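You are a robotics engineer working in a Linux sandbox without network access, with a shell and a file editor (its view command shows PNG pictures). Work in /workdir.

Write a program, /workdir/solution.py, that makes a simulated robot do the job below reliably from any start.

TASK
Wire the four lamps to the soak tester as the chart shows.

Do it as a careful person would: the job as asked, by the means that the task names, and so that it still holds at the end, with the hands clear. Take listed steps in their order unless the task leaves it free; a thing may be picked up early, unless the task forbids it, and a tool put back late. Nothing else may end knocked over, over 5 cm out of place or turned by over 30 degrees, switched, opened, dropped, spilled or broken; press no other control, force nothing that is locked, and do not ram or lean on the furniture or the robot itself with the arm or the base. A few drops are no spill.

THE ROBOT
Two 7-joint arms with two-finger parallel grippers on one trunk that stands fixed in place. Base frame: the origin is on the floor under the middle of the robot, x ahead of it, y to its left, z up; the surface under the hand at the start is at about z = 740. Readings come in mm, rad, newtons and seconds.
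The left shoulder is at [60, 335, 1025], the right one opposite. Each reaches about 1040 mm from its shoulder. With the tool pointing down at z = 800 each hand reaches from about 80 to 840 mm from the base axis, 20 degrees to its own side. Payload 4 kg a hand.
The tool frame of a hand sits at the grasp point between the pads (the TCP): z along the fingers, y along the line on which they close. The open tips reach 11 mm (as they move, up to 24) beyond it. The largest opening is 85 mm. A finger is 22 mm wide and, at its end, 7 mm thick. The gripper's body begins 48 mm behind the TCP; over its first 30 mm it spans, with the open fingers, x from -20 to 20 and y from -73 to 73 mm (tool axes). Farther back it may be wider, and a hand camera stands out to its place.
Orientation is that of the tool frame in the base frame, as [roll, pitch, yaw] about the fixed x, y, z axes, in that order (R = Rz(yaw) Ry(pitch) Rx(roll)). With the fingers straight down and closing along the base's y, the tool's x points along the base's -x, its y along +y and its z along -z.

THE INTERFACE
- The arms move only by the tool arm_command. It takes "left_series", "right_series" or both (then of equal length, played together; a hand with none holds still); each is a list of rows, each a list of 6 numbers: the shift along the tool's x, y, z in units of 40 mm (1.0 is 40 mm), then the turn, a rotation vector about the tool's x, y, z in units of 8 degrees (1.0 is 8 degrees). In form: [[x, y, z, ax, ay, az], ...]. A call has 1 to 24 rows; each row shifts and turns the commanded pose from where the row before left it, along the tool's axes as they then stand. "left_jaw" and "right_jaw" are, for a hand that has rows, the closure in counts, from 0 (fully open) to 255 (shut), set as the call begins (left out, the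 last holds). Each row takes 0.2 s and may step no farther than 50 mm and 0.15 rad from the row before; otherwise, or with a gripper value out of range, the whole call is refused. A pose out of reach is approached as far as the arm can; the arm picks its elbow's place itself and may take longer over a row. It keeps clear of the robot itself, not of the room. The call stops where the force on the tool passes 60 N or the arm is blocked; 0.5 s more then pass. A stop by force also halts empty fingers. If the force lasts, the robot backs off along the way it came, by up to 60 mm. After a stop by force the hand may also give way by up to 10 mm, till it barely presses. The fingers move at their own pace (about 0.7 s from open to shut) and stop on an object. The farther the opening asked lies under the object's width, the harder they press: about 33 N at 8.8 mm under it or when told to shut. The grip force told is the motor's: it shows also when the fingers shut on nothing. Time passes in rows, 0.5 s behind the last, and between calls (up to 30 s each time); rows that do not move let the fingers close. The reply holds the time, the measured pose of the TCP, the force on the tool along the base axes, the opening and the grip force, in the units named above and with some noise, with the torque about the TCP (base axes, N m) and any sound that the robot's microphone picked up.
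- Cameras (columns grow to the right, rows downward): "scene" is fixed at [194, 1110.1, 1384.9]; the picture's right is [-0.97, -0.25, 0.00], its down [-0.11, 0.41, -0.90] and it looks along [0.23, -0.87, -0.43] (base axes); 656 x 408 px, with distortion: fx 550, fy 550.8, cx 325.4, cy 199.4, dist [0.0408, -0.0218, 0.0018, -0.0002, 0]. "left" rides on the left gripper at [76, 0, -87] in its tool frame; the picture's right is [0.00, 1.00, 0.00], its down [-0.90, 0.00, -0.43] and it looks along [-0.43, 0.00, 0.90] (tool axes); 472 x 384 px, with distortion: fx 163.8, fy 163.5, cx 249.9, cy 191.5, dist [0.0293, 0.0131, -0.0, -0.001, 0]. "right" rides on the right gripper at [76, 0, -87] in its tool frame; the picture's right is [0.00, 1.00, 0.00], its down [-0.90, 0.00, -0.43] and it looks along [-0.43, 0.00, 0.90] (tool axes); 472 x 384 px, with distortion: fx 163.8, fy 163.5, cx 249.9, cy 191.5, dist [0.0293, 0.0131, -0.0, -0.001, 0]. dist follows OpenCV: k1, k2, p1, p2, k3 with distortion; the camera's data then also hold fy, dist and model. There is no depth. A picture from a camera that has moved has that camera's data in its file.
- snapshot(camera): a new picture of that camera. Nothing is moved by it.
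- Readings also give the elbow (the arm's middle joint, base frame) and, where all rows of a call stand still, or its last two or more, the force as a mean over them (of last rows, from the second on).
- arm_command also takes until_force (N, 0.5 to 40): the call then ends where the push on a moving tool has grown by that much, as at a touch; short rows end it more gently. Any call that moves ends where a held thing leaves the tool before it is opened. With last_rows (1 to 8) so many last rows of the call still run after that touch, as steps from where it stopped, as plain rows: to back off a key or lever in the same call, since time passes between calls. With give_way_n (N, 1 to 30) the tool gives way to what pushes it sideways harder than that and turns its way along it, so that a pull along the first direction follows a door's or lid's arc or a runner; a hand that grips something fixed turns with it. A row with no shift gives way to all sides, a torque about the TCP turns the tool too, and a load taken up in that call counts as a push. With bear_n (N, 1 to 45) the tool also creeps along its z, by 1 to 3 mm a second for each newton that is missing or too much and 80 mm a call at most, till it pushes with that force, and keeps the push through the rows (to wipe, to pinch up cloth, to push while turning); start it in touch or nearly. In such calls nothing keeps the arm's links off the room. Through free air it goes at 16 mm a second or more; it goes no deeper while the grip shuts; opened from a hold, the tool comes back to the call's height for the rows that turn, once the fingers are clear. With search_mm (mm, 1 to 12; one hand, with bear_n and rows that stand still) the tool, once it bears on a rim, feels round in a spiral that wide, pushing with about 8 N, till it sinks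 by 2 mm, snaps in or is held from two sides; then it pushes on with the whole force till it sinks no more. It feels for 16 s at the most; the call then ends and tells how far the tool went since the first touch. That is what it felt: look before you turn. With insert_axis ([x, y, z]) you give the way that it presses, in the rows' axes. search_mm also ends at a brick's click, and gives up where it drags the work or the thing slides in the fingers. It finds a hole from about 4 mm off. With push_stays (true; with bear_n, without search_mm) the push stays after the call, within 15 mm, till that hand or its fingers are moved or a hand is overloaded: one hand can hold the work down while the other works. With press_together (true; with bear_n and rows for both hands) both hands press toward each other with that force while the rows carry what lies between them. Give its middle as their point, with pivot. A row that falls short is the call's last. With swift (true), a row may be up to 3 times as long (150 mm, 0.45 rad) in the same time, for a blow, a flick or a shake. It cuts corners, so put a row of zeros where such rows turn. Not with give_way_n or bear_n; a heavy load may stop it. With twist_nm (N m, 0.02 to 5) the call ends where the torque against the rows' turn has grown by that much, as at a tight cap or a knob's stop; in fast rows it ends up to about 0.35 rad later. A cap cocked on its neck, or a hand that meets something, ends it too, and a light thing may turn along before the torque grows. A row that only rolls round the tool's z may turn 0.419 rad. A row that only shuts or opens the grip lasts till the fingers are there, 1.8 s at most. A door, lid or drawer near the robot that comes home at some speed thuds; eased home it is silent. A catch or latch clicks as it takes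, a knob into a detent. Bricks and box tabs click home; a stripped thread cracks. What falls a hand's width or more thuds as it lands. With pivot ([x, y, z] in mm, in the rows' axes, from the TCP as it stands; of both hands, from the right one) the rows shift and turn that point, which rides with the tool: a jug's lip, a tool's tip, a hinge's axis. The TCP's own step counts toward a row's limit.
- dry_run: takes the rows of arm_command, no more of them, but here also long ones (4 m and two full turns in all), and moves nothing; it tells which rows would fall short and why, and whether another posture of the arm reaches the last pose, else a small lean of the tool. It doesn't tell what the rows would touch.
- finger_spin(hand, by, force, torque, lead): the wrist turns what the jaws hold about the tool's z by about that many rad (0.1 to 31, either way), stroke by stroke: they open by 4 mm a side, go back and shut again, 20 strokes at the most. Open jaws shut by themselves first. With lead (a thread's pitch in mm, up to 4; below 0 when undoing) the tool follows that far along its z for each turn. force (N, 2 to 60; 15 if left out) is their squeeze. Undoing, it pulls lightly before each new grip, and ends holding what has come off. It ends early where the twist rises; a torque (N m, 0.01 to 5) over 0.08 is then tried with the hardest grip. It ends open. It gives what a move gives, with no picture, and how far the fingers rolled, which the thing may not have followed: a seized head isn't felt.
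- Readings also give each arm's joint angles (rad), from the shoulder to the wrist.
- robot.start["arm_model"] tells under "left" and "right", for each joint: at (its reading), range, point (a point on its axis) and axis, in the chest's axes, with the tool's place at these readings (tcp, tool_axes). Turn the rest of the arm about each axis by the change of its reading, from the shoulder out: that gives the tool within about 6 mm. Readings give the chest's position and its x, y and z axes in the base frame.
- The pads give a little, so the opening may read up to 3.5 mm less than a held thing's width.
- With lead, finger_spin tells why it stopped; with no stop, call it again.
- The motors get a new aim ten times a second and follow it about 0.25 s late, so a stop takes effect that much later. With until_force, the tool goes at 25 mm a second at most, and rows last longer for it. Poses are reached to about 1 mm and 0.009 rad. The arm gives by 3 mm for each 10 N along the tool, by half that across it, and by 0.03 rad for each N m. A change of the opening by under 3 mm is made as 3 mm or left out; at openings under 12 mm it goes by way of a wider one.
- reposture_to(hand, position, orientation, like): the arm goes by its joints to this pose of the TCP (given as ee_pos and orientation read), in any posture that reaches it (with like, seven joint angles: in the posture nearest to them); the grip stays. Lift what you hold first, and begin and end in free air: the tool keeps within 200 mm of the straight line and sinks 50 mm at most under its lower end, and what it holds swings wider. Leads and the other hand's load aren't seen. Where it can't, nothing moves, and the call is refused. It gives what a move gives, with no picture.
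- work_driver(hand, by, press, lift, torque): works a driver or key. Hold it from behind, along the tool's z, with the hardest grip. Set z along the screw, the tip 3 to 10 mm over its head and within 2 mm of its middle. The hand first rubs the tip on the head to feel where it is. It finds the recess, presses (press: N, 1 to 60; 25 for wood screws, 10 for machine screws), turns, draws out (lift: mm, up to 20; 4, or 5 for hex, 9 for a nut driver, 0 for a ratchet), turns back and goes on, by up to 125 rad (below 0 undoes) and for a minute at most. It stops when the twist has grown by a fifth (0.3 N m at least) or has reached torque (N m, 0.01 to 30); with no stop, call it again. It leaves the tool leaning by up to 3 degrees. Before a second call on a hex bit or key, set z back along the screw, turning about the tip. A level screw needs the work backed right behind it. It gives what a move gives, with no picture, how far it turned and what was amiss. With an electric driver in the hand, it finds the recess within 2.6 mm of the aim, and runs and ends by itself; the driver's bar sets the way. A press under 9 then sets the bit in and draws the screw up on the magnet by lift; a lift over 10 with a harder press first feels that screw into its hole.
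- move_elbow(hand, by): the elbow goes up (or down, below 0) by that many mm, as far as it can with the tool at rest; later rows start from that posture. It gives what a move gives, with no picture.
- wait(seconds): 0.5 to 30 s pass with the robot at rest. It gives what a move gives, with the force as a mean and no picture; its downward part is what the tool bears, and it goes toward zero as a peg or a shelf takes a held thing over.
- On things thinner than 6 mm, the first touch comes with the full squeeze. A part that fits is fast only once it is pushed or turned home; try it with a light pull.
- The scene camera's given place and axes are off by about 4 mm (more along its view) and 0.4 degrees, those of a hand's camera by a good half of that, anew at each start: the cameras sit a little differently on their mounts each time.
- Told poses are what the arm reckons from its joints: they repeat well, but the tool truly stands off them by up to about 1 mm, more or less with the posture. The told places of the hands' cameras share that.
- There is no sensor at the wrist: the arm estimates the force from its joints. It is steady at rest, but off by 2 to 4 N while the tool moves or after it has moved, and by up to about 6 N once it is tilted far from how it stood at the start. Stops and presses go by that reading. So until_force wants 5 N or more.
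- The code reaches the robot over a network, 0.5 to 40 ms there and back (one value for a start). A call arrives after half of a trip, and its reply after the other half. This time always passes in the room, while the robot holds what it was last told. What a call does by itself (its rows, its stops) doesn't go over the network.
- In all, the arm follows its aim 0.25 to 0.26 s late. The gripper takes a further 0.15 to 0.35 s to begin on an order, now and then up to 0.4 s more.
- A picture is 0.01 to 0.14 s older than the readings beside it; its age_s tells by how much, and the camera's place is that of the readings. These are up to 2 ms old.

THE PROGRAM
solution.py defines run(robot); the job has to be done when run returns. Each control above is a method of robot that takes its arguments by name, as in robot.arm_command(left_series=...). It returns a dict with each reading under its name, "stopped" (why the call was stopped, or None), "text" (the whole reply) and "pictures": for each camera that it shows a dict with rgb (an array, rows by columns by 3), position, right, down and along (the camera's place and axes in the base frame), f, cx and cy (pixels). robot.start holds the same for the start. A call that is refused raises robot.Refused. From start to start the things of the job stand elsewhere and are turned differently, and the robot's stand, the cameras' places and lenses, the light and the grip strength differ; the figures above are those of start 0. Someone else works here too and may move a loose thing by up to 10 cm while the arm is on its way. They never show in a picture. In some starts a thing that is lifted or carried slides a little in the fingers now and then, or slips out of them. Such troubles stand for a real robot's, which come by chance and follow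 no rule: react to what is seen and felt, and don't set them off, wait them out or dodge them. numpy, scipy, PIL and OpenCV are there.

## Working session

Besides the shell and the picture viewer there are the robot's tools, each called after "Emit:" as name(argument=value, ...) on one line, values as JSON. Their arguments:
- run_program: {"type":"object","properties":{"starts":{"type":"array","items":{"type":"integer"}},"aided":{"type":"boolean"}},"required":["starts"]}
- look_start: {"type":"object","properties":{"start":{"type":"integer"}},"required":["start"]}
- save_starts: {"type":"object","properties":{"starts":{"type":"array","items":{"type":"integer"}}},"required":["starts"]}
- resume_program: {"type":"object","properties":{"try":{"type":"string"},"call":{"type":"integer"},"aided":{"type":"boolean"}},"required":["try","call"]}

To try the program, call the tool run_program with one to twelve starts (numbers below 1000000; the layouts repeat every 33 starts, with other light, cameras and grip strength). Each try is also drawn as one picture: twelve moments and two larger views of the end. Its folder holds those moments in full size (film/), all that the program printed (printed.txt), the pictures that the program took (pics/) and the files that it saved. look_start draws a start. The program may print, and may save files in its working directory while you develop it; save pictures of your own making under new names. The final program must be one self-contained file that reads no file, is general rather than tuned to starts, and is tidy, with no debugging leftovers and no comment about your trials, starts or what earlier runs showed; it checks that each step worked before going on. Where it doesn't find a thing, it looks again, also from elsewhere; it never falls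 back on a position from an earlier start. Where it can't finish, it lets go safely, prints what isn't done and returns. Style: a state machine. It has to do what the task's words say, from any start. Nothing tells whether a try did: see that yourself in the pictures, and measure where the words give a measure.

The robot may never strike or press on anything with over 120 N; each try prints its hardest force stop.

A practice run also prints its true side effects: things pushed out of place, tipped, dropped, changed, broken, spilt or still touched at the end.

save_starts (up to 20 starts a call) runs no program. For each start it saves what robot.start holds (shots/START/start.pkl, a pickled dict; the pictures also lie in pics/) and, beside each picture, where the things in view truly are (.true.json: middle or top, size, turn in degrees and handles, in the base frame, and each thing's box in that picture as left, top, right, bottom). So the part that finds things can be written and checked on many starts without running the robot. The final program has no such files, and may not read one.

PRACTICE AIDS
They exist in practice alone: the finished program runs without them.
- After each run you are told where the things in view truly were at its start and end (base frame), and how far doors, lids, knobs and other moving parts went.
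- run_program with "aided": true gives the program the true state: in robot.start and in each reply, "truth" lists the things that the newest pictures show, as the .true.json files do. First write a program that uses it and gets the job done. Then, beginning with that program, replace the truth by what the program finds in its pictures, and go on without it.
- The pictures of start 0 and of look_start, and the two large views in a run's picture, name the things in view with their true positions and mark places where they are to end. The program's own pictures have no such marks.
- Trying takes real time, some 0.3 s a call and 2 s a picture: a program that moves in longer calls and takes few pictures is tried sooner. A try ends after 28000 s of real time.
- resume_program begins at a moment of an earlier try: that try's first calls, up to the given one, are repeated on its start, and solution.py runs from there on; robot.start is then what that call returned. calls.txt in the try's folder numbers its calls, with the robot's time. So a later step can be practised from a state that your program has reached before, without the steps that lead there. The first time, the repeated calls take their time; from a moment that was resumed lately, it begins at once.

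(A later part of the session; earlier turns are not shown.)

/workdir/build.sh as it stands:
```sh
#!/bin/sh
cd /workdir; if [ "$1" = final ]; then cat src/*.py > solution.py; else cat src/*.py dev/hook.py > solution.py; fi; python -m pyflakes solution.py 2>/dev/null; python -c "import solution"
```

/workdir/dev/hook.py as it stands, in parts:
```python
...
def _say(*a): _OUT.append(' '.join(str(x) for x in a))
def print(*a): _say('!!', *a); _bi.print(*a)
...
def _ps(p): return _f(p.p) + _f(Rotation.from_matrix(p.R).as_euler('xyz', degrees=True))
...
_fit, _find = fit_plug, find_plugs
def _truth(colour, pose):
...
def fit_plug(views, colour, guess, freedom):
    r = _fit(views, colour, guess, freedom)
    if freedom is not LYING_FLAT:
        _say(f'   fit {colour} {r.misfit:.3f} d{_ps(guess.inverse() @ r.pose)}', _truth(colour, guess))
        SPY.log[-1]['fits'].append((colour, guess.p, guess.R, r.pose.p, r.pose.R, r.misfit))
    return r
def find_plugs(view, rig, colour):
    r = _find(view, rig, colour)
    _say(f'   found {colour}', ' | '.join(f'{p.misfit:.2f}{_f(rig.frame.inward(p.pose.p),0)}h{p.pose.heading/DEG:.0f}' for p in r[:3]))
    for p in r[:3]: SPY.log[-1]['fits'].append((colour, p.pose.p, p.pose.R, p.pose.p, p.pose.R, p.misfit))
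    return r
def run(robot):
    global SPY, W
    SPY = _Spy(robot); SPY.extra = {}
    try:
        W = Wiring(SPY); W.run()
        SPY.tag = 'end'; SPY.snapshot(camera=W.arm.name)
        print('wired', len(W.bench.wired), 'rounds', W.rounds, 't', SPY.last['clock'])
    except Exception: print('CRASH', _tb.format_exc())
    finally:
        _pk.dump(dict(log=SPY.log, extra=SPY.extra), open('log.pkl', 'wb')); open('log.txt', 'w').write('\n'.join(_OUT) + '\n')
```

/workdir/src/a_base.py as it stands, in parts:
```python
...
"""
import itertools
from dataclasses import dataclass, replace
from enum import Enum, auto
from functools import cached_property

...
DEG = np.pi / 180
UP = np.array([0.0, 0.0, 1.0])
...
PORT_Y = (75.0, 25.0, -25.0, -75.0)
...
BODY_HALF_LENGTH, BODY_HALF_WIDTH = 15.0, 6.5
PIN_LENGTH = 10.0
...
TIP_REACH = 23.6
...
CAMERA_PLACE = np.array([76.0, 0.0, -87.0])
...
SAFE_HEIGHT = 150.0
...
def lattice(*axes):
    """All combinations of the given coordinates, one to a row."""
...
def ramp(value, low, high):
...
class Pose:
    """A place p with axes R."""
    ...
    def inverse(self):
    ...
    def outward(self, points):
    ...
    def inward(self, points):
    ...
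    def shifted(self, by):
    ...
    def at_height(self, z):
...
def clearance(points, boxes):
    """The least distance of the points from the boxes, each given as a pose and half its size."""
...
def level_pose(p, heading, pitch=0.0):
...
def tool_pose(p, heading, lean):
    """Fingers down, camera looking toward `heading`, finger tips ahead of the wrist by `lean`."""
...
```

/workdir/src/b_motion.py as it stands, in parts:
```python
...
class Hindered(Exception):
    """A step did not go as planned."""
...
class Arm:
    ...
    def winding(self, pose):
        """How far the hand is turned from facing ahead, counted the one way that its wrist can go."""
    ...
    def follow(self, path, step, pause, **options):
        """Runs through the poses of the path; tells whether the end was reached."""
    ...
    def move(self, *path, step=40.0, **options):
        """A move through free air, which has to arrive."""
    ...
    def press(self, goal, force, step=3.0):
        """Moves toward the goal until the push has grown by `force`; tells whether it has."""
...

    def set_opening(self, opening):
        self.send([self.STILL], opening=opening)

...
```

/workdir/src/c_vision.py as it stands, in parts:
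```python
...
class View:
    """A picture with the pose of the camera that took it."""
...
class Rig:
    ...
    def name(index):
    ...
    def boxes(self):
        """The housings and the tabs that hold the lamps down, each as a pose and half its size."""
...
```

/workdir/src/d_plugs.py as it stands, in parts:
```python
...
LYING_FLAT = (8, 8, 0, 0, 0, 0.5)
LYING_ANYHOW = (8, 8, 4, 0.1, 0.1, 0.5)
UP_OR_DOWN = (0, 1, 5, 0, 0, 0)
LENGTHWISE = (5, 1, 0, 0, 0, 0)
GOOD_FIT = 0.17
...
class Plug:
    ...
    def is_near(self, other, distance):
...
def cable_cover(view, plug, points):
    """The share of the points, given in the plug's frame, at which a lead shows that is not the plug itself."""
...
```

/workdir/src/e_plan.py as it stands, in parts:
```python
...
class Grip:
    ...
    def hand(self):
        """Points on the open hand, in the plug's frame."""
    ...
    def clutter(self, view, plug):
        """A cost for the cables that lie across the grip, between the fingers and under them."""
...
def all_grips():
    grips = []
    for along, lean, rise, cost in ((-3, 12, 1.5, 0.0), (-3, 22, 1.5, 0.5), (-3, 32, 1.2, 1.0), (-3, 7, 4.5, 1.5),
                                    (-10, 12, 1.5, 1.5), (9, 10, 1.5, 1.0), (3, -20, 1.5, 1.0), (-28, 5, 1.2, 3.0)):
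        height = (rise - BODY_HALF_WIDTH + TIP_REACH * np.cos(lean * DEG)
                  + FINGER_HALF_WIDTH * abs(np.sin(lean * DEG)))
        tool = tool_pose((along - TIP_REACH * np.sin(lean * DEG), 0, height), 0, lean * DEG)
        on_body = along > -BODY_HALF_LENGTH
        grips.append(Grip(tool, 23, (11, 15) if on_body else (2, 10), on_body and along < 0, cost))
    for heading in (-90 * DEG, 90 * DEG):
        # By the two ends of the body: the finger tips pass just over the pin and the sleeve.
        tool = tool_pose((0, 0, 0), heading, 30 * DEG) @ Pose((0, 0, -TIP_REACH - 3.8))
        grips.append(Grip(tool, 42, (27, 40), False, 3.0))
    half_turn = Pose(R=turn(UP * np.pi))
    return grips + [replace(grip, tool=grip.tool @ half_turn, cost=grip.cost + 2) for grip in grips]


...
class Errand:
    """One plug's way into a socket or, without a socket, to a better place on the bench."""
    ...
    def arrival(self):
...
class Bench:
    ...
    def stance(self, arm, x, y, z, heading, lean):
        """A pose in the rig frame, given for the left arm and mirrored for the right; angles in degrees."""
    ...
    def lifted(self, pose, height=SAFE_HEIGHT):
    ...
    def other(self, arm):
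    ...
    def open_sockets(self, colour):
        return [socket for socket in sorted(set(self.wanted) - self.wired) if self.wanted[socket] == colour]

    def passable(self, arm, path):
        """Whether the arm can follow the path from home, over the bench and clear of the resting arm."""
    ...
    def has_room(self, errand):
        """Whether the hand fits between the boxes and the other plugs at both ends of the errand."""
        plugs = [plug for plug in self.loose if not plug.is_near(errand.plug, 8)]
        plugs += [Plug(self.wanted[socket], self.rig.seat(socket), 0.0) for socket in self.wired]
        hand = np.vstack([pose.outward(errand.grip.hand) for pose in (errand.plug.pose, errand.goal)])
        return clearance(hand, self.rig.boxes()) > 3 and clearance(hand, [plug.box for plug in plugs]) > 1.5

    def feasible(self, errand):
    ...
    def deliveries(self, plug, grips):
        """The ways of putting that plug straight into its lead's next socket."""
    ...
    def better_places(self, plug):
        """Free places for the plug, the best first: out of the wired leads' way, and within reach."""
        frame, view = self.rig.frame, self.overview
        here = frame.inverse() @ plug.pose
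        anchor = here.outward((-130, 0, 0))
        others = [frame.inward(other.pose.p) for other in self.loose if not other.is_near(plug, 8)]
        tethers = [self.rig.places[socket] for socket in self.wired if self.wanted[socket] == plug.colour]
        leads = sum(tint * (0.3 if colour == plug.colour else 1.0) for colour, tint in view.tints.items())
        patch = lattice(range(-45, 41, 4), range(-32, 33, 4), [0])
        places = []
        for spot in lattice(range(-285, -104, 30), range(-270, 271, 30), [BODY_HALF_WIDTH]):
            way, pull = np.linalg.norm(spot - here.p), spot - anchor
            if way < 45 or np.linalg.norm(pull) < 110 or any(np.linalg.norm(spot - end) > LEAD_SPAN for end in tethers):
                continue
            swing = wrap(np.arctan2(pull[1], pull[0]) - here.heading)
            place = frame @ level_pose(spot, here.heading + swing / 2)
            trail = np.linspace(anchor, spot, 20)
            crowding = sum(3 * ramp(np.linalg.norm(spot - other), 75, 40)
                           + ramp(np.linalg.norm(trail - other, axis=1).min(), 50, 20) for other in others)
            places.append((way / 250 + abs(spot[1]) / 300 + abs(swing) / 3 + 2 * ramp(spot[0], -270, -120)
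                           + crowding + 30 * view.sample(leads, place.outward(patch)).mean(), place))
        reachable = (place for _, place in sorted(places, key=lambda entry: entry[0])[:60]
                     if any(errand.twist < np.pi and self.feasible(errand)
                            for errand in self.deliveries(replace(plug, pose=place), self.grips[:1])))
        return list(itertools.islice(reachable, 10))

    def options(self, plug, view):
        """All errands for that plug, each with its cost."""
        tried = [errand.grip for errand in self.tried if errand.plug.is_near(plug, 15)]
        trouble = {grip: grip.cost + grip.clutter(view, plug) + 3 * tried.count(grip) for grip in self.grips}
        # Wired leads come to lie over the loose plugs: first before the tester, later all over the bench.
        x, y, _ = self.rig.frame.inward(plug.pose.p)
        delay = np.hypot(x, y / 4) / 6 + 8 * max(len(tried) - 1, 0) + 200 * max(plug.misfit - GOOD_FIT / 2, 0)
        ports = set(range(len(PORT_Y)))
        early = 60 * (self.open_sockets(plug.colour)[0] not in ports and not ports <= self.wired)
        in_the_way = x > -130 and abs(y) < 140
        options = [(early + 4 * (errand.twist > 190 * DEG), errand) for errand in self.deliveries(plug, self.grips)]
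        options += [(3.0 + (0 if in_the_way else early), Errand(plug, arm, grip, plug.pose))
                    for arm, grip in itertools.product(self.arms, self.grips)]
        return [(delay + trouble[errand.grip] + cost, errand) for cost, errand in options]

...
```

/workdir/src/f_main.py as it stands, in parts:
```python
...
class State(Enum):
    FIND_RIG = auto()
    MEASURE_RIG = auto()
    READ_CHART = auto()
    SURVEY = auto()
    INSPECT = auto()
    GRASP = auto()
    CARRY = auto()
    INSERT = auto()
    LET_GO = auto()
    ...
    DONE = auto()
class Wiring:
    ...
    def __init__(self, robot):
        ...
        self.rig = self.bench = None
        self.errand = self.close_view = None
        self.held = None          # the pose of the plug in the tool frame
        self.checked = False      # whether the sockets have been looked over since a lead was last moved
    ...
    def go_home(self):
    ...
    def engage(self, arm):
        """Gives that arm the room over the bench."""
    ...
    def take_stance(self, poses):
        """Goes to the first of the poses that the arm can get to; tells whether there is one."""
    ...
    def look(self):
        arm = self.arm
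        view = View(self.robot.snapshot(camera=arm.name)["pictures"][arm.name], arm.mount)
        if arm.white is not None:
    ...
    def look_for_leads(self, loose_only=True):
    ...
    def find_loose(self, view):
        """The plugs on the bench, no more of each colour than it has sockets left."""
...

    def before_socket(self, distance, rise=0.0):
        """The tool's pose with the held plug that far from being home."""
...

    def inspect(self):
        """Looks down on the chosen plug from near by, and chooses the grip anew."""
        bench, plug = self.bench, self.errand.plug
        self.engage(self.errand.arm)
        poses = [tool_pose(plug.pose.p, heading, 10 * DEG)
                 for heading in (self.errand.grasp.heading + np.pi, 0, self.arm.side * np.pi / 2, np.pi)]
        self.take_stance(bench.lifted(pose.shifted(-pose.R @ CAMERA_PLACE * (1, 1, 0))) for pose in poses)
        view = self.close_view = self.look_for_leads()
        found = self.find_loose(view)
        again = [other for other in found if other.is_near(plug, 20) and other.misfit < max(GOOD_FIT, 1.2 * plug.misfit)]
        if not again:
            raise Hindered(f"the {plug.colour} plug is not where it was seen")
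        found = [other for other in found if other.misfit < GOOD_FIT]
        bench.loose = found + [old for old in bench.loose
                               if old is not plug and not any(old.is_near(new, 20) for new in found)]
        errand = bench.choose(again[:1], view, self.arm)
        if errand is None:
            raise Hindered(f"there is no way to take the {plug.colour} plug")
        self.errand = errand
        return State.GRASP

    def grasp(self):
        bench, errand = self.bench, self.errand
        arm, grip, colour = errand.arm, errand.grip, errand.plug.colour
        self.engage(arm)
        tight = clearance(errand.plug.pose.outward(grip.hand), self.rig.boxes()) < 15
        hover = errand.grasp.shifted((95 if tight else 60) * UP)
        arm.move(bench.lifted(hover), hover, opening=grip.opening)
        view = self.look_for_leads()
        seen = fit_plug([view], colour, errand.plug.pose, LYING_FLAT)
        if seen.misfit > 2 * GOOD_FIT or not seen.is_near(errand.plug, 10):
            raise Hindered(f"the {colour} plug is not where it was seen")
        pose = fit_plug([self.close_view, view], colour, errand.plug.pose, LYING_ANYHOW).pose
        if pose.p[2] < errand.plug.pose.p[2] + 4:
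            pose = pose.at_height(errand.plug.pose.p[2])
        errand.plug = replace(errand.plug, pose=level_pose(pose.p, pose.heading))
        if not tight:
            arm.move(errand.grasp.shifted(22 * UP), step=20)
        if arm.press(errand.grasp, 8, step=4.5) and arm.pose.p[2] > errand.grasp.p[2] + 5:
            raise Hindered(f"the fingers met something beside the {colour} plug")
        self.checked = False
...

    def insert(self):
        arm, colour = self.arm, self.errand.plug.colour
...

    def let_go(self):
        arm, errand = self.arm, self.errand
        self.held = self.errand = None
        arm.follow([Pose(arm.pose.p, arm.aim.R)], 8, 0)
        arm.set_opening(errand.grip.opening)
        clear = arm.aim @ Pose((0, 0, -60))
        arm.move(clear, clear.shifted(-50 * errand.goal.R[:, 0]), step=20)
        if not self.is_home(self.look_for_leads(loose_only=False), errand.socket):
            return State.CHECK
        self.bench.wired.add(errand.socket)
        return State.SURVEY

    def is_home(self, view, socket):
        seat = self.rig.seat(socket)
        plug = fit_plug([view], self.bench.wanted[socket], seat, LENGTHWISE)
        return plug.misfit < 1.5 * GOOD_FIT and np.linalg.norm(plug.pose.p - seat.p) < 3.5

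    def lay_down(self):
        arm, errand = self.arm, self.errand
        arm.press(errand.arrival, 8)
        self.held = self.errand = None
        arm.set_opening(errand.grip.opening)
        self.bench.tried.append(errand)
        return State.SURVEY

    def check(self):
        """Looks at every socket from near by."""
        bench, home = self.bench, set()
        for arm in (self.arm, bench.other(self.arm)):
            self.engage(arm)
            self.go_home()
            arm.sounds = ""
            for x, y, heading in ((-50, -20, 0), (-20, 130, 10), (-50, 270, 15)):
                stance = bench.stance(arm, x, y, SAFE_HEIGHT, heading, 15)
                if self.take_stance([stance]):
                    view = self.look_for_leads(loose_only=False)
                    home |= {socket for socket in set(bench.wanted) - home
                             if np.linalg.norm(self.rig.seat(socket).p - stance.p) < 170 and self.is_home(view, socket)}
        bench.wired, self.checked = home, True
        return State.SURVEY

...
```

```bash
cd /workdir && cp -r src /tmp/src_013 && python - <<'E'
import re
def sub(f,a,b):
    s=open(f).read(); assert s.count(a)==1,(f,a,s.count(a)); open(f,'w').write(s.replace(a,b))
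def between(f,a,b,new):
    s=open(f).read(); i=s.index(a); j=s.index(b,i) if b else len(s); open(f,'w').write(s[:i]+new+s[j:])
open('dev/ed.py','w').write('''def sub(f,a,b):
    s=open(f).read(); assert s.count(a)==1,(f,a,s.count(a)); open(f,'w').write(s.replace(a,b))
def between(f,a,b,new):
    s=open(f).read(); i=s.index(a); j=s.index(b,i) if b else len(s); open(f,'w').write(s[:i]+new+s[j:])
A,B,C,D,E,F=['/workdir/src/'+n+'.py' for n in 'a_base b_motion c_vision d_plugs e_plan f_main'.split()]
''')
exec(open('dev/ed.py').read())
sub(D,"LYING_ANYHOW = (8, 8, 4, 0.1, 0.1, 0.5)","LYING_ANYHOW = (8, 8, 8, 0.2, 0.4, 0.5)")
sub(D,'''def find_plugs(view, rig, colour):''','''def locate_plug(views, rig, plug, rises=(0,)):
    """The plug as several views show it: a cable may hold it off the bench, or aslant."""
    sight = views[0].pose.p - plug.pose.p
    seen = min((fit_plug(views, plug.colour, plug.pose.shifted(sight * rise / sight[2]), LYING_ANYHOW)
                for rise in rises), key=lambda fitted: fitted.misfit)
    if seen.misfit > 2 * GOOD_FIT:
        return plug
    pose, lying = seen.pose, rig.bench + BODY_HALF_WIDTH
    if pose.p[2] < lying + 2.5 and abs(pose.pitch) < 5 * DEG:
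        return replace(seen, pose=level_pose(pose.p, pose.heading).at_height(lying))
    return replace(seen, pose=level_pose(pose.p, pose.heading, pose.pitch))


def find_plugs(view, rig, colour):''')

sub(E,"(-28, 5, 1.2, 3.0)","(-28, 5, -0.5, 3.0)")
sub(E,'''        return [socket for socket in sorted(set(self.wanted) - self.wired) if self.wanted[socket] == colour]
''','''        """The sockets that a lead has yet to go into, its lamp's first."""
        return [socket for socket in sorted(set(self.wanted) - self.wired, reverse=True)
                if self.wanted[socket] == colour]
''')
sub(E,'''        return clearance(hand, self.rig.boxes()) > 3 and clearance(hand, [plug.box for plug in plugs]) > 1.5
''','''        return (hand[:, 2].min() > self.rig.bench - 3 and clearance(hand, self.rig.boxes()) > 3
                and clearance(hand, [plug.box for plug in plugs]) > 1.5)
''')
sub(E,"range(-285, -104, 30)","range(-255, -104, 30)")
sub(E,"abs(swing) / 3 + 2 * ramp(spot[0], -270, -120)\n","abs(swing) / 3\n")
between(E,"    def options(self, plug, view):",None,'''    def delay(self, plug):
        """A cost that sets the order: lead by lead, the nearest to the tester first, each by its outer plug.

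        Wired leads come to lie before the tester, and a lead that is taken by its inner plug
        pushes the outer one toward the edge of the bench.
        """
        if len(self.open_sockets(plug.colour)) == 1:
            return 0.0
        places = self.rig.frame.inward([other.pose.p for other in [plug] + self.loose if other.colour == plug.colour])
        return 20 + np.hypot(places[:, 0], places[:, 1] / 4).min() / 6 + 4 * (places[0, 0] > places[:, 0].min() + 10)

    def options(self, plug, view):
        """All errands for that plug, each with its cost."""
        tried = [errand.grip for errand in self.tried if errand.plug.is_near(plug, 15)]
        trouble = {grip: grip.cost + grip.clutter(view, plug) + 3 * tried.count(grip) for grip in self.grips}
        delay = self.delay(plug) + 8 * max(len(tried) - 1, 0) + 200 * max(plug.misfit - GOOD_FIT / 2, 0)
        options = [(4 * (errand.twist > 190 * DEG), errand) for errand in self.deliveries(plug, self.grips)]
        options += [(3, Errand(plug, arm, grip, plug.pose)) for arm, grip in itertools.product(self.arms, self.grips)]
        return [(delay + trouble[errand.grip] + cost, errand) for cost, errand in options]

    def shift(self, errand, places):
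        """The errand changed so as to end at the first of the places that will do, or None."""
        shifts = (replace(errand, goal=place, socket=None) for place in places)
        return next((shift for shift in shifts if shift.twist < np.pi and self.feasible(shift)), None)

    def choose(self, plugs, view, arm):
        """The most promising errand for one of the plugs, by that arm if it is all the same; or None."""
        options = [option for plug in plugs for option in self.options(plug, view)]
        places = lru_cache()(self.better_places)
        for _, errand in sorted(options, key=lambda option: option[0] + 0.3 * (option[1].arm is not arm)):
            if self.feasible(errand):
                chosen = self.shift(errand, places(errand.plug)) if errand.socket is None else errand
                if chosen:
                    return chosen
        return None


''')
sub(A,"from functools import cached_property","from functools import cached_property, lru_cache")
sub(B,'''    def set_opening(self, opening):''','''    def picture(self):
        """A new picture, its camera placed by the tool's reading, which the moves go by too."""
        self.reply = self.robot.snapshot(camera=self.name)
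        picture, place = self.reply["pictures"][self.name], self.pose.outward(CAMERA_PLACE)
        return dict(picture, position=place) if np.linalg.norm(place - picture["position"]) < 4 else picture

    def set_opening(self, opening):''')
sub(F,'View(self.robot.snapshot(camera=arm.name)["pictures"][arm.name], arm.mount)','View(arm.picture(), arm.mount)')
sub(F,"        self.errand = self.close_view = None\n","        self.errand = None\n        self.close_views = []     # of the errand's plug, the first from straight above\n")
sub(F,'''    def before_socket(self, distance, rise=0.0):''','''    def look_at_plug(self, plug, offsets, heading):
        """A view of the plug from the first of the level offsets that the camera can get to, or None."""
        stances = []
        for offset, facing in itertools.product(offsets, (heading, 0, self.arm.side * np.pi / 2, np.pi)):
            ahead = -offset @ (np.cos(facing), np.sin(facing), 0)
            pose = tool_pose(plug.pose.p + offset, facing, (10 + max(ahead, 0) / 10) * DEG)
            pose = self.bench.lifted(pose.shifted(-pose.R @ CAMERA_PLACE * (1, 1, 0)))
            if ahead > -30 and self.rig.frame.inward(pose.p)[0] < 80:
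                stances.append(pose)
        return self.look_for_leads() if self.take_stance(stances) else None

    def examine(self, socket):
        """Looks whether the socket has its plug; gives the errand that pushes it home if it stands out."""
        bench, arm, seat = self.bench, self.arm, self.rig.seat(socket)
        y = arm.side * self.rig.places[socket][1]
        self.take_stance(bench.stance(arm, x, y + aside, SAFE_HEIGHT, heading, 15)
                         for x, aside, heading in itertools.product((-50, -110), (0, 80, -80), (0, 25)))
        self.close_views = [self.look_for_leads(loose_only=False)]
        plug = fit_plug(self.close_views, bench.wanted[socket], seat, LENGTHWISE)
        depth, aside, _ = seat.inward(plug.pose.p)
        bench.wired.discard(socket)
        if plug.misfit > 1.5 * GOOD_FIT or abs(aside) > 3.5 or not -PIN_LENGTH < depth < 4:
            return None
        if depth < -2 - sum(errand.plug.is_near(plug, 8) for errand in bench.tried):
            bench.tried.append(Errand(plug, arm, bench.grips[0], seat, socket))
            return bench.tried[-1]
        bench.wired.add(socket)
        return None

    def release(self):
        """Opens the hand, lowering what it still holds to the bench first."""
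        arm, held, self.held = self.arm, self.held, None
        if held is not None and arm.gap > 2:
            room = min(-110 - self.rig.frame.inward(arm.pose.p)[0], 0)
            arm.follow([arm.aim.shifted(room * self.rig.frame.R[:, 0])], 15, 0)
            arm.press(arm.aim.at_height(self.rig.bench + TIP_REACH + 8), 8, step=4.5)
        arm.set_opening(self.errand.grip.opening)

    def before_socket(self, distance, rise=0.0):''')
between(F,"    def inspect(self):","    def insert(self):",'''    def inspect(self):
        """Looks at the chosen plug from above and from the side, and chooses the grip anew."""
        bench, chosen = self.bench, self.errand.plug
        self.engage(self.errand.arm)
        heading = self.arm.side * self.arm.winding(self.errand.grasp)
        above = self.look_at_plug(chosen, [np.zeros(3)], heading) or self.look_for_leads()
        found = [plug for plug in self.find_loose(above) if plug.misfit < max(GOOD_FIT, 1.2 * chosen.misfit)]
        again = [plug for plug in found if plug.is_near(chosen, 35)]
        if not again:
            raise Hindered(f"the {chosen.colour} plug is not where it was seen")
        plug = min(again, key=lambda plug: np.linalg.norm(plug.pose.p - chosen.pose.p))
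        unseen = [old for old in bench.loose if not any(old.is_near(new, 35) for new in found)]
        bench.loose = [other for other in found + unseen if other is not plug]
        middle = self.rig.frame.outward((-200, 0, 0))
        sides = sorted(np.outer((180, -180), plug.pose.R[:, 1]), key=lambda side: side @ (plug.pose.p - middle))
        self.close_views = [view for view in (above, self.look_at_plug(plug, sides, heading)) if view]
        if len(self.close_views) > 1:
            plug = locate_plug(self.close_views, self.rig, plug, (0, 10, 20, 30))
        errand = bench.choose([plug], above, self.arm)
        if errand is None:
            raise Hindered(f"there is no way to take the {plug.colour} plug")
        self.errand = errand
        return State.GRASP

    def grasp(self):
        bench, errand = self.bench, self.errand
        arm, grip, colour = errand.arm, errand.grip, errand.plug.colour
        self.engage(arm)
        tight = clearance(errand.plug.pose.outward(grip.hand), self.rig.boxes()) < 15
        hover = errand.grasp.shifted((95 if tight else 60) * UP)
        arm.move(bench.lifted(hover), hover, opening=grip.opening)
        view = self.look_for_leads()
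        seen = fit_plug([view], colour, errand.plug.pose, LYING_FLAT)
        if seen.misfit > 2 * GOOD_FIT or not seen.is_near(errand.plug, 7):
            raise Hindered(f"the {colour} plug is not where it was seen")
        errand.plug = locate_plug(self.close_views + [view], self.rig, errand.plug)
        if not tight:
            arm.move(errand.grasp.shifted(22 * UP), step=20)
        if arm.press(errand.grasp, 8, step=4.5) and arm.pose.p[2] > errand.grasp.p[2] + 5:
            raise Hindered(f"the fingers met something beside the {colour} plug")
        self.take_hold()
        return State.CARRY

    def regrasp(self):
        """Takes a plug that stands out of its socket."""
        arm, errand = self.arm, self.errand
        hover = errand.grasp.shifted(60 * UP)
        arm.move(self.bench.lifted(hover), hover, opening=errand.grip.opening)
        if arm.press(errand.grasp, 8, step=4.5):
            raise Hindered(f"the fingers met something beside the {errand.plug.colour} plug")
        self.take_hold()
        return State.INSERT

    def carry(self):
        bench, errand, arm = self.bench, self.errand, self.arm
        nose = lattice(np.arange(errand.grip.along + 10, 31, 2), (-5, 0, 5), [3])
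        if cable_cover(self.close_views[0], errand.plug, nose) > 0.02:
            # A cable over the plug's nose would be taken along: slip out from under it first.
            backward = -errand.plug.pose.R[:, 0] * (1, 1, 0)
            arm.move(arm.aim.shifted(2 * UP + (32 - errand.grip.along) * backward), step=8)
        if errand.socket is None:
            return State.LAY_DOWN
        height = SAFE_HEIGHT if errand.socket < len(PORT_Y) else 210
        path = [bench.lifted(arm.aim, height), bench.lifted(self.before_socket(60), height)]
        if not bench.passable(arm, path):
            path = [bench.lifted(arm.aim), bench.lifted(self.before_socket(60))]
        arm.move(*path, self.before_socket(30), step=25)
        return State.INSERT

''')
sub(F,'''    def release(self):''','''    def take_hold(self):
        arm, plug, grip = self.arm, self.errand.plug, self.errand.grip
        self.checked = False
        arm.set_opening(0)
        if not grip.gaps[0] < arm.gap < grip.gaps[1]:
            raise Hindered(f"the fingers shut to {arm.gap:.0f} mm on the {plug.colour} plug")
        self.held = Pose(arm.pose.inward(plug.pose.p) * (1, 0, 1), grip.tool.R.T)

    def release(self):''')
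sub(F,"    CARRY = auto()\n","    REGRASP = auto()\n    CARRY = auto()\n")
sub(F,'''        self.close_views = [self.look_for_leads(loose_only=False)]
        plug = fit_plug(self.close_views, bench.wanted[socket], seat, LENGTHWISE)''','''        plug = fit_plug([self.look_for_leads(loose_only=False)], bench.wanted[socket], seat, LENGTHWISE)''')
between(F,"    def let_go(self):","def run(robot):",'''    def let_go(self):
        arm, errand, self.held = self.arm, self.errand, None
        arm.follow([Pose(arm.pose.p, arm.aim.R)], 8, 0)
        arm.set_opening(errand.grip.opening)
        clear = arm.aim @ Pose((0, 0, -60))
        arm.move(clear, self.bench.lifted(clear.shifted(-20 * errand.goal.R[:, 0])), step=20)
        self.errand = self.examine(errand.socket)
        return State.REGRASP if self.errand else State.SURVEY

    def lay_down(self):
        bench, arm, errand = self.bench, self.arm, self.errand
        over = [bench.lifted(pose, SAFE_HEIGHT if errand.twist > 60 * DEG else 110) for pose in (arm.aim, errand.arrival)]
        arm.move(*over, errand.arrival.shifted(30 * UP), step=18)
        arm.press(errand.arrival, 8)
        arm.set_opening(errand.grip.opening)
        bench.tried.append(errand)
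        self.held = self.errand = None
        return State.SURVEY

    def check(self):
        """Looks at every socket from near by."""
        for arm in (self.arm, self.bench.other(self.arm)):
            self.engage(arm)
            arm.sounds = ""
            for socket in np.argsort(arm.side * self.rig.places[:, 1])[len(self.rig.places) // 2:]:
                self.errand = self.examine(int(socket))
                if self.errand:
                    return State.REGRASP
        self.checked = True
        return State.SURVEY

    def recover(self):
        bench, errand = self.bench, self.errand
        if bench is None:
            return State.FINISH
        if errand is not None:
            if self.held is not None and errand.socket is not None and self.arm.gap > 2:
                self.errand = (bench.shift(errand, bench.better_places(errand.plug))
                               or replace(errand, goal=errand.plug.pose, socket=None))
                return State.LAY_DOWN
            bench.tried.append(errand)
            self.release()
            self.errand = None
        return State.SURVEY if bench.wanted else State.MEASURE_RIG

    def finish(self):
        if self.bench is None or not self.bench.wanted:
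            print("Not done: no lead is wired.")
            return State.DONE
        with suppress(Hindered, self.robot.Refused):
            if self.errand is not None:
                self.release()
            self.go_home()
        for socket in sorted(set(self.bench.wanted) - self.bench.wired):
            print(f"Not done: the {self.bench.wanted[socket]} lead is not in {self.rig.name(socket)}.")
        return State.DONE


''')
sub(A,"import itertools\n","import itertools\nfrom contextlib import suppress\n")
sub('dev/hook.py',"if freedom is not LYING_FLAT:","if freedom is not LYING_FLAT and freedom is not LYING_ANYHOW:")
sub('dev/hook.py',"def find_plugs(view, rig, colour):",'''_locate = locate_plug
def locate_plug(views, rig, plug, *a):
    r = _locate(views, rig, plug, *a); raw = _fit(views, plug.colour, r.pose, LYING_ANYHOW)
    _say(f'   locate {len(views)} {plug.colour} {r.misfit:.3f} z{r.pose.p[2]-rig.bench:.1f} p{r.pose.pitch/DEG:.0f} raw{_ps(rig.frame.inverse() @ raw.pose)}', _truth(plug.colour, r.pose))
    SPY.log[-1]['fits'].append((plug.colour, plug.pose.p, plug.pose.R, r.pose.p, r.pose.R, r.misfit))
    return r
def find_plugs(view, rig, colour):''')
E
./build.sh
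```

```text
(no output)
```

Emit:
run_program(starts=[3,4,5,6,23,26], aided=true)

```text
start 3: the program ran to its end; ended at 6 s after 4 calls; force stops 0; side effects: none; picture: runs/014_start3/film.png
truly, at the start (base frame, mm): red lead middle [425.0, 127.0, 742.0]; red plug middle [422.0, -19.0, 746.0], turned 51.0 degrees; red plug middle [471.0, -29.0, 746.0], turned 100.0 degrees; blue lead middle [465.0, -260.0, 743.0]; blue plug middle [432.0, -115.0, 746.0], turned 176.0 degrees; blue plug middle [480.0, -99.0, 746.0], turned 124.0 degrees; yellow lead middle [460.0, 294.0, 742.0]; yellow plug middle [452.0, 135.0, 746.0], turned -138.0 degrees; yellow plug middle [502.0, 141.0, 746.0], turned -14.0 degrees; green lead middle [411.0, -394.0, 742.0]; green plug middle [398.0, -236.0, 746.0], turned -42.0 degrees; green plug middle [447.0, -239.0, 746.0], turned -22.0 degrees
truly, at the end (base frame, mm): red lead middle [425.0, 127.0, 742.0]; red plug middle [422.0, -19.0, 746.0], turned 51.0 degrees; red plug middle [471.0, -29.0, 746.0], turned 100.0 degrees; blue lead middle [465.0, -260.0, 743.0]; blue plug middle [432.0, -115.0, 746.0], turned 176.0 degrees; blue plug middle [480.0, -99.0, 746.0], turned 124.0 degrees; yellow lead middle [460.0, 294.0, 742.0]; yellow plug middle [452.0, 135.0, 746.0], turned -138.0 degrees; yellow plug middle [502.0, 141.0, 746.0], turned -14.0 degrees; green lead middle [411.0, -394.0, 742.0]; green plug middle [398.0, -236.0, 746.0], turned -42.0 degrees; green plug middle [447.0, -239.0, 746.0], turned -22.0 degrees
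CRASH Traceback (most recent call last):
  File "solution.py", line 1335, in run
    W = Wiring(SPY); W.run()
                     ~~~~~^^
  File "solution.py", line 941, in run
    state = getattr(self, state.name.lower())()
  File "solution.py", line 1304, in g
    return fn(self)
  File "solution.py", line 1070, in measure_rig
    looks.append((arm, self.look()))
                       ~~~~~~~~~^^
  File "solution.py", line 972, in look
    view = View(arm.picture(), arm.mount)
                ~~~~~~~~~~~^^
  File "solution.py", line 267, in picture
    picture, place = self.reply["pictures"][self.name], self.pose.outward(CAMERA_PLACE)
                                                        ^^^^^^^^^
  File "solution.py", line 186, in pose
    return Pose(self.reading("ee_pos"),
                ~~~~~~~~~~~~^^^^^^^^^^
  File "solution.py", line 182, in reading
    return np.array(self.reply[f"{self.name}_{key}"], float)
                    ~~~~~~~~~~^^^^^^^^^^^^^^^^^^^^^^
KeyError: 'left_ee_pos'

start 4: the program ran to its end; ended at 7 s after 4 calls; force stops 0; side effects: none; picture: runs/014_start4/film.png
truly, at the start (base frame, mm): red lead middle [487.0, 114.0, 742.0]; red plug middle [481.0, -45.0, 746.0], turned -108.0 degrees; red plug middle [530.0, -39.0, 746.0], turned -160.0 degrees; blue lead middle [665.0, -376.0, 742.0]; blue plug middle [612.0, -227.0, 746.0], turned -96.0 degrees; blue plug middle [661.0, -217.0, 746.0], turned -131.0 degrees; yellow lead middle [585.0, 139.0, 742.0]; yellow plug middle [618.0, -16.0, 746.0], turned -133.0 degrees; yellow plug middle [665.0, 2.0, 746.0], turned 1.0 degrees; green lead middle [539.0, -320.0, 742.0]; green plug middle [488.0, -170.0, 746.0], turned -29.0 degrees; green plug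 middle [538.0, -161.0, 746.0], turned -5.0 degrees
truly, at the end (base frame, mm): red lead middle [487.0, 114.0, 742.0]; red plug middle [481.0, -45.0, 746.0], turned -108.0 degrees; red plug middle [530.0, -39.0, 746.0], turned -160.0 degrees; blue lead middle [665.0, -376.0, 742.0]; blue plug middle [612.0, -227.0, 746.0], turned -96.0 degrees; blue plug middle [661.0, -217.0, 746.0], turned -131.0 degrees; yellow lead middle [585.0, 139.0, 742.0]; yellow plug middle [618.0, -16.0, 746.0], turned -133.0 degrees; yellow plug middle [665.0, 2.0, 746.0], turned 1.0 degrees; green lead middle [539.0, -320.0, 742.0]; green plug middle [488.0, -170.0, 746.0], turned -29.0 degrees; green plug middle [538.0, -161.0, 746.0], turned -5.0 degrees
CRASH Traceback (most recent call last):
  File "solution.py", line 1335, in run
    W = Wiring(SPY); W.run()
                     ~~~~~^^
  File "solution.py", line 941, in run
    state = getattr(self, state.name.lower())()
  File "solution.py", line 1304, in g
    return fn(self)
  File "solution.py", line 1070, in measure_rig
    looks.append((arm, self.look()))
                       ~~~~~~~~~^^
  File "solution.py", line 972, in look
    view = View(arm.picture(), arm.mount)
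                ~~~~~~~~~~~^^
  File "solution.py", line 267, in picture
    picture, place = self.reply["pictures"][self.name], self.pose.outward(CAMERA_PLACE)
                                                        ^^^^^^^^^
  File "solution.py", line 186, in pose
    return Pose(self.reading("ee_pos"),
                ~~~~~~~~~~~~^^^^^^^^^^
  File "solution.py", line 182, in reading
    return np.array(self.reply[f"{self.name}_{key}"], float)
                    ~~~~~~~~~~^^^^^^^^^^^^^^^^^^^^^^
KeyError: 'left_ee_pos'

start 5: the program ran to its end; ended at 7 s after 4 calls; force stops 0; side effects: none; picture: runs/014_start5/film.png
truly, at the start (base frame, mm): red lead middle [471.0, 269.0, 742.0]; red plug middle [426.0, 117.0, 746.0], turned -122.0 degrees; red plug middle [475.0, 110.0, 746.0], turned -174.0 degrees; blue lead middle [507.0, -403.0, 744.0]; blue plug middle [535.0, -247.0, 747.0], turned -111.0 degrees; blue plug middle [586.0, -265.0, 746.0], turned 103.0 degrees; yellow lead middle [570.0, 104.0, 742.0]; yellow plug middle [489.0, -21.0, 746.0], turned 35.0 degrees; yellow plug middle [528.0, -52.0, 746.0], turned 50.0 degrees; green lead middle [492.0, -302.0, 743.0]; green plug middle [390.0, -181.0, 746.0], turned 28.0 degrees; green plug middle [433.0, -154.0, 746.0], turned 42.0 degrees
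truly, at the end (base frame, mm): red lead middle [471.0, 269.0, 742.0]; red plug middle [426.0, 117.0, 746.0], turned -122.0 degrees; red plug middle [475.0, 110.0, 746.0], turned -174.0 degrees; blue lead middle [507.0, -403.0, 744.0]; blue plug middle [535.0, -247.0, 747.0], turned -111.0 degrees; blue plug middle [586.0, -265.0, 746.0], turned 103.0 degrees; yellow lead middle [570.0, 104.0, 742.0]; yellow plug middle [489.0, -21.0, 746.0], turned 35.0 degrees; yellow plug middle [528.0, -52.0, 746.0], turned 50.0 degrees; green lead middle [492.0, -302.0, 743.0]; green plug middle [390.0, -181.0, 746.0], turned 28.0 degrees; green plug middle [433.0, -154.0, 746.0], turned 42.0 degrees
CRASH Traceback (most recent call last):
  File "solution.py", line 1335, in run
    W = Wiring(SPY); W.run()
                     ~~~~~^^
  File "solution.py", line 941, in run
    state = getattr(self, state.name.lower())()
  File "solution.py", line 1304, in g
    return fn(self)
  File "solution.py", line 1070, in measure_rig
    looks.append((arm, self.look()))
                       ~~~~~~~~~^^
  File "solution.py", line 972, in look
    view = View(arm.picture(), arm.mount)
                ~~~~~~~~~~~^^
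  File "solution.py", line 267, in picture
    picture, place = self.reply["pictures"][self.name], self.pose.outward(CAMERA_PLACE)
                                                        ^^^^^^^^^
  File "solution.py", line 186, in pose
    return Pose(self.reading("ee_pos"),
                ~~~~~~~~~~~~^^^^^^^^^^
  File "solution.py", line 182, in reading
    return np.array(self.reply[f"{self.name}_{key}"], float)
                    ~~~~~~~~~~^^^^^^^^^^^^^^^^^^^^^^
KeyError: 'left_ee_pos'

start 6: the program ran to its end; ended at 6 s after 4 calls; force stops 0; side effects: none; picture: runs/014_start6/film.png
truly, at the start (base frame, mm): red lead middle [425.0, 354.0, 742.0]; red plug middle [402.0, 197.0, 746.0], turned -85.0 degrees; red plug middle [452.0, 197.0, 746.0], turned -162.0 degrees; blue lead middle [494.0, -270.0, 742.0]; blue plug middle [480.0, -112.0, 746.0], turned -110.0 degrees; blue plug middle [530.0, -116.0, 746.0], turned -146.0 degrees; yellow lead middle [449.0, 249.0, 744.0]; yellow plug middle [483.0, 90.0, 746.0], turned 116.0 degrees; yellow plug middle [524.0, 119.0, 746.0], turned 80.0 degrees; green lead middle [348.0, -151.0, 742.0]; green plug middle [393.0, 1.0, 746.0], turned -64.0 degrees; green plug middle [438.0, -21.0, 746.0], turned -40.0 degrees
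truly, at the end (base frame, mm): red lead middle [425.0, 354.0, 742.0]; red plug middle [402.0, 197.0, 746.0], turned -85.0 degrees; red plug middle [452.0, 197.0, 746.0], turned -162.0 degrees; blue lead middle [494.0, -270.0, 742.0]; blue plug middle [480.0, -112.0, 746.0], turned -110.0 degrees; blue plug middle [530.0, -116.0, 746.0], turned -146.0 degrees; yellow lead middle [449.0, 249.0, 744.0]; yellow plug middle [483.0, 90.0, 746.0], turned 116.0 degrees; yellow plug middle [524.0, 119.0, 746.0], turned 80.0 degrees; green lead middle [348.0, -151.0, 742.0]; green plug middle [393.0, 1.0, 746.0], turned -64.0 degrees; green plug middle [438.0, -21.0, 746.0], turned -40.0 degrees
CRASH Traceback (most recent call last):
  File "solution.py", line 1335, in run
    W = Wiring(SPY); W.run()
                     ~~~~~^^
  File "solution.py", line 941, in run
    state = getattr(self, state.name.lower())()
  File "solution.py", line 1304, in g
    return fn(self)
  File "solution.py", line 1070, in measure_rig
    looks.append((arm, self.look()))
                       ~~~~~~~~~^^
  File "solution.py", line 972, in look
    view = View(arm.picture(), arm.mount)
                ~~~~~~~~~~~^^
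  File "solution.py", line 267, in picture
    picture, place = self.reply["pictures"][self.name], self.pose.outward(CAMERA_PLACE)
                                                        ^^^^^^^^^
  File "solution.py", line 186, in pose
    return Pose(self.reading("ee_pos"),
                ~~~~~~~~~~~~^^^^^^^^^^
  File "solution.py", line 182, in reading
    return np.array(self.reply[f"{self.name}_{key}"], float)
                    ~~~~~~~~~~^^^^^^^^^^^^^^^^^^^^^^
KeyError: 'left_ee_pos'

start 23: the program ran to its end; ended at 7 s after 4 calls; force stops 0; side effects: none; picture: runs/014_start23/film.png
truly, at the start (base frame, mm): red lead middle [379.0, 126.0, 742.0]; red plug middle [387.0, -33.0, 746.0], turned -102.0 degrees; red plug middle [436.0, -23.0, 746.0], turned -155.0 degrees; blue lead middle [518.0, -292.0, 742.0]; blue plug middle [489.0, -147.0, 746.0], turned 139.0 degrees; blue plug middle [536.0, -131.0, 746.0], turned 107.0 degrees; yellow lead middle [516.0, 251.0, 742.0]; yellow plug middle [461.0, 115.0, 746.0], turned 30.0 degrees; yellow plug middle [504.0, 89.0, 746.0], turned 60.0 degrees; green lead middle [312.0, -191.0, 742.0]; green plug middle [272.0, -37.0, 746.0], turned -33.0 degrees; green plug middle [322.0, -32.0, 746.0], turned -9.0 degrees
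truly, at the end (base frame, mm): red lead middle [379.0, 126.0, 742.0]; red plug middle [387.0, -33.0, 746.0], turned -102.0 degrees; red plug middle [436.0, -23.0, 746.0], turned -155.0 degrees; blue lead middle [518.0, -292.0, 742.0]; blue plug middle [489.0, -147.0, 746.0], turned 139.0 degrees; blue plug middle [536.0, -131.0, 746.0], turned 107.0 degrees; yellow lead middle [516.0, 251.0, 742.0]; yellow plug middle [461.0, 115.0, 746.0], turned 30.0 degrees; yellow plug middle [504.0, 89.0, 746.0], turned 60.0 degrees; green lead middle [312.0, -191.0, 742.0]; green plug middle [272.0, -37.0, 746.0], turned -33.0 degrees; green plug middle [322.0, -32.0, 746.0], turned -9.0 degrees
CRASH Traceback (most recent call last):
  File "solution.py", line 1335, in run
    W = Wiring(SPY); W.run()
                     ~~~~~^^
  File "solution.py", line 941, in run
    state = getattr(self, state.name.lower())()
  File "solution.py", line 1304, in g
    return fn(self)
  File "solution.py", line 1070, in measure_rig
    looks.append((arm, self.look()))
                       ~~~~~~~~~^^
  File "solution.py", line 972, in look
    view = View(arm.picture(), arm.mount)
                ~~~~~~~~~~~^^
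  File "solution.py", line 267, in picture
    picture, place = self.reply["pictures"][self.name], self.pose.outward(CAMERA_PLACE)
                                                        ^^^^^^^^^
  File "solution.py", line 186, in pose
    return Pose(self.reading("ee_pos"),
                ~~~~~~~~~~~~^^^^^^^^^^
  File "solution.py", line 182, in reading
    return np.array(self.reply[f"{self.name}_{key}"], float)
                    ~~~~~~~~~~^^^^^^^^^^^^^^^^^^^^^^
KeyError: 'left_ee_pos'

start 26: the program ran to its end; ended at 6 s after 4 calls; force stops 0; side effects: none; picture: runs/014_start26/film.png
truly, at the start (base frame, mm): red lead middle [542.0, 290.0, 744.0]; red plug middle [448.0, 161.0, 746.0], turned 98.0 degrees; red plug middle [493.0, 139.0, 746.0], turned 47.0 degrees; blue lead middle [687.0, -200.0, 780.0]; blue plug middle [600.0, -87.0, 746.0], turned 19.0 degrees; blue plug middle [643.0, -61.0, 746.0], turned 126.0 degrees; yellow lead middle [490.0, 291.0, 743.0]; yellow plug middle [545.0, 146.0, 747.0], turned -61.0 degrees; yellow plug middle [599.0, 169.0, 746.0], turned 140.0 degrees; green lead middle [563.0, -188.0, 742.0]; green plug middle [499.0, -43.0, 746.0], turned -12.0 degrees; green plug middle [547.0, -30.0, 746.0], turned 4.0 degrees
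truly, at the end (base frame, mm): red lead middle [542.0, 290.0, 744.0]; red plug middle [448.0, 161.0, 746.0], turned 98.0 degrees; red plug middle [493.0, 139.0, 746.0], turned 47.0 degrees; blue lead middle [687.0, -200.0, 780.0]; blue plug middle [600.0, -87.0, 746.0], turned 19.0 degrees; blue plug middle [643.0, -61.0, 746.0], turned 126.0 degrees; yellow lead middle [490.0, 291.0, 743.0]; yellow plug middle [545.0, 146.0, 747.0], turned -61.0 degrees; yellow plug middle [599.0, 169.0, 746.0], turned 140.0 degrees; green lead middle [563.0, -188.0, 742.0]; green plug middle [499.0, -43.0, 746.0], turned -12.0 degrees; green plug middle [547.0, -30.0, 746.0], turned 4.0 degrees
CRASH Traceback (most recent call last):
  File "solution.py", line 1335, in run
    W = Wiring(SPY); W.run()
                     ~~~~~^^
  File "solution.py", line 941, in run
    state = getattr(self, state.name.lower())()
  File "solution.py", line 1304, in g
    return fn(self)
  File "solution.py", line 1070, in measure_rig
    looks.append((arm, self.look()))
                       ~~~~~~~~~^^
  File "solution.py", line 972, in look
    view = View(arm.picture(), arm.mount)
                ~~~~~~~~~~~^^
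  File "solution.py", line 267, in picture
    picture, place = self.reply["pictures"][self.name], self.pose.outward(CAMERA_PLACE)
                                                        ^^^^^^^^^
  File "solution.py", line 186, in pose
    return Pose(self.reading("ee_pos"),
                ~~~~~~~~~~~~^^^^^^^^^^
  File "solution.py", line 182, in reading
    return np.array(self.reply[f"{self.name}_{key}"], float)
                    ~~~~~~~~~~^^^^^^^^^^^^^^^^^^^^^^
KeyError: 'left_ee_pos'
```

```bash
cd /workdir && python - <<'E'
exec(open('dev/ed.py').read())
sub(B,'''        self.reply = self.robot.snapshot(camera=self.name)
        picture, place = self.reply["pictures"][self.name], self.pose.outward(CAMERA_PLACE)
''','''        picture = self.robot.snapshot(camera=self.name)["pictures"][self.name]
        place = self.pose.outward(CAMERA_PLACE)
''')
sub('dev/hook.py',"print('CRASH', _tb.format_exc())","_say(_tb.format_exc()); print('CRASH')")
E
./build.sh; rm -rf runs/014_*
```

```text
(no output)
```

Emit:
run_program(starts=[4], aided=true)

```text
start 4: the program ran to its end; ended at 531 s after 340 calls; force stops 0; side effects: none; picture: runs/015_start4/film.png
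truly, at the start (base frame, mm): red lead middle [487.0, 114.0, 742.0]; red plug middle [481.0, -45.0, 746.0], turned -108.0 degrees; red plug middle [530.0, -39.0, 746.0], turned -160.0 degrees; blue lead middle [665.0, -376.0, 742.0]; blue plug middle [612.0, -227.0, 746.0], turned -96.0 degrees; blue plug middle [661.0, -217.0, 746.0], turned -131.0 degrees; yellow lead middle [585.0, 139.0, 742.0]; yellow plug middle [618.0, -16.0, 746.0], turned -133.0 degrees; yellow plug middle [665.0, 2.0, 746.0], turned 1.0 degrees; green lead middle [539.0, -320.0, 742.0]; green plug middle [488.0, -170.0, 746.0], turned -29.0 degrees; green plug middle [538.0, -161.0, 746.0], turned -5.0 degrees
truly, at the end (base frame, mm): red lead middle [573.0, -137.0, 758.0]; red plug middle [712.0, -275.0, 782.0], turned -161.0 degrees; red plug middle [712.0, 5.0, 782.0], turned -179.0 degrees; blue lead middle [578.0, 106.0, 755.0]; blue plug middle [712.0, 260.0, 782.0], turned 7.0 degrees; blue plug middle [712.0, -45.0, 781.0], turned -9.0 degrees; yellow lead middle [577.0, -248.0, 757.0]; yellow plug middle [712.0, -400.0, 782.0], turned -157.0 degrees; yellow plug middle [712.0, -95.0, 782.0], turned 22.0 degrees; green lead middle [572.0, -1.0, 757.0]; green plug middle [712.0, 135.0, 782.0], turned 23.0 degrees; green plug middle [710.0, -144.0, 782.0], turned 117.0 degrees
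wired 8 rounds 13 t 530.9
```

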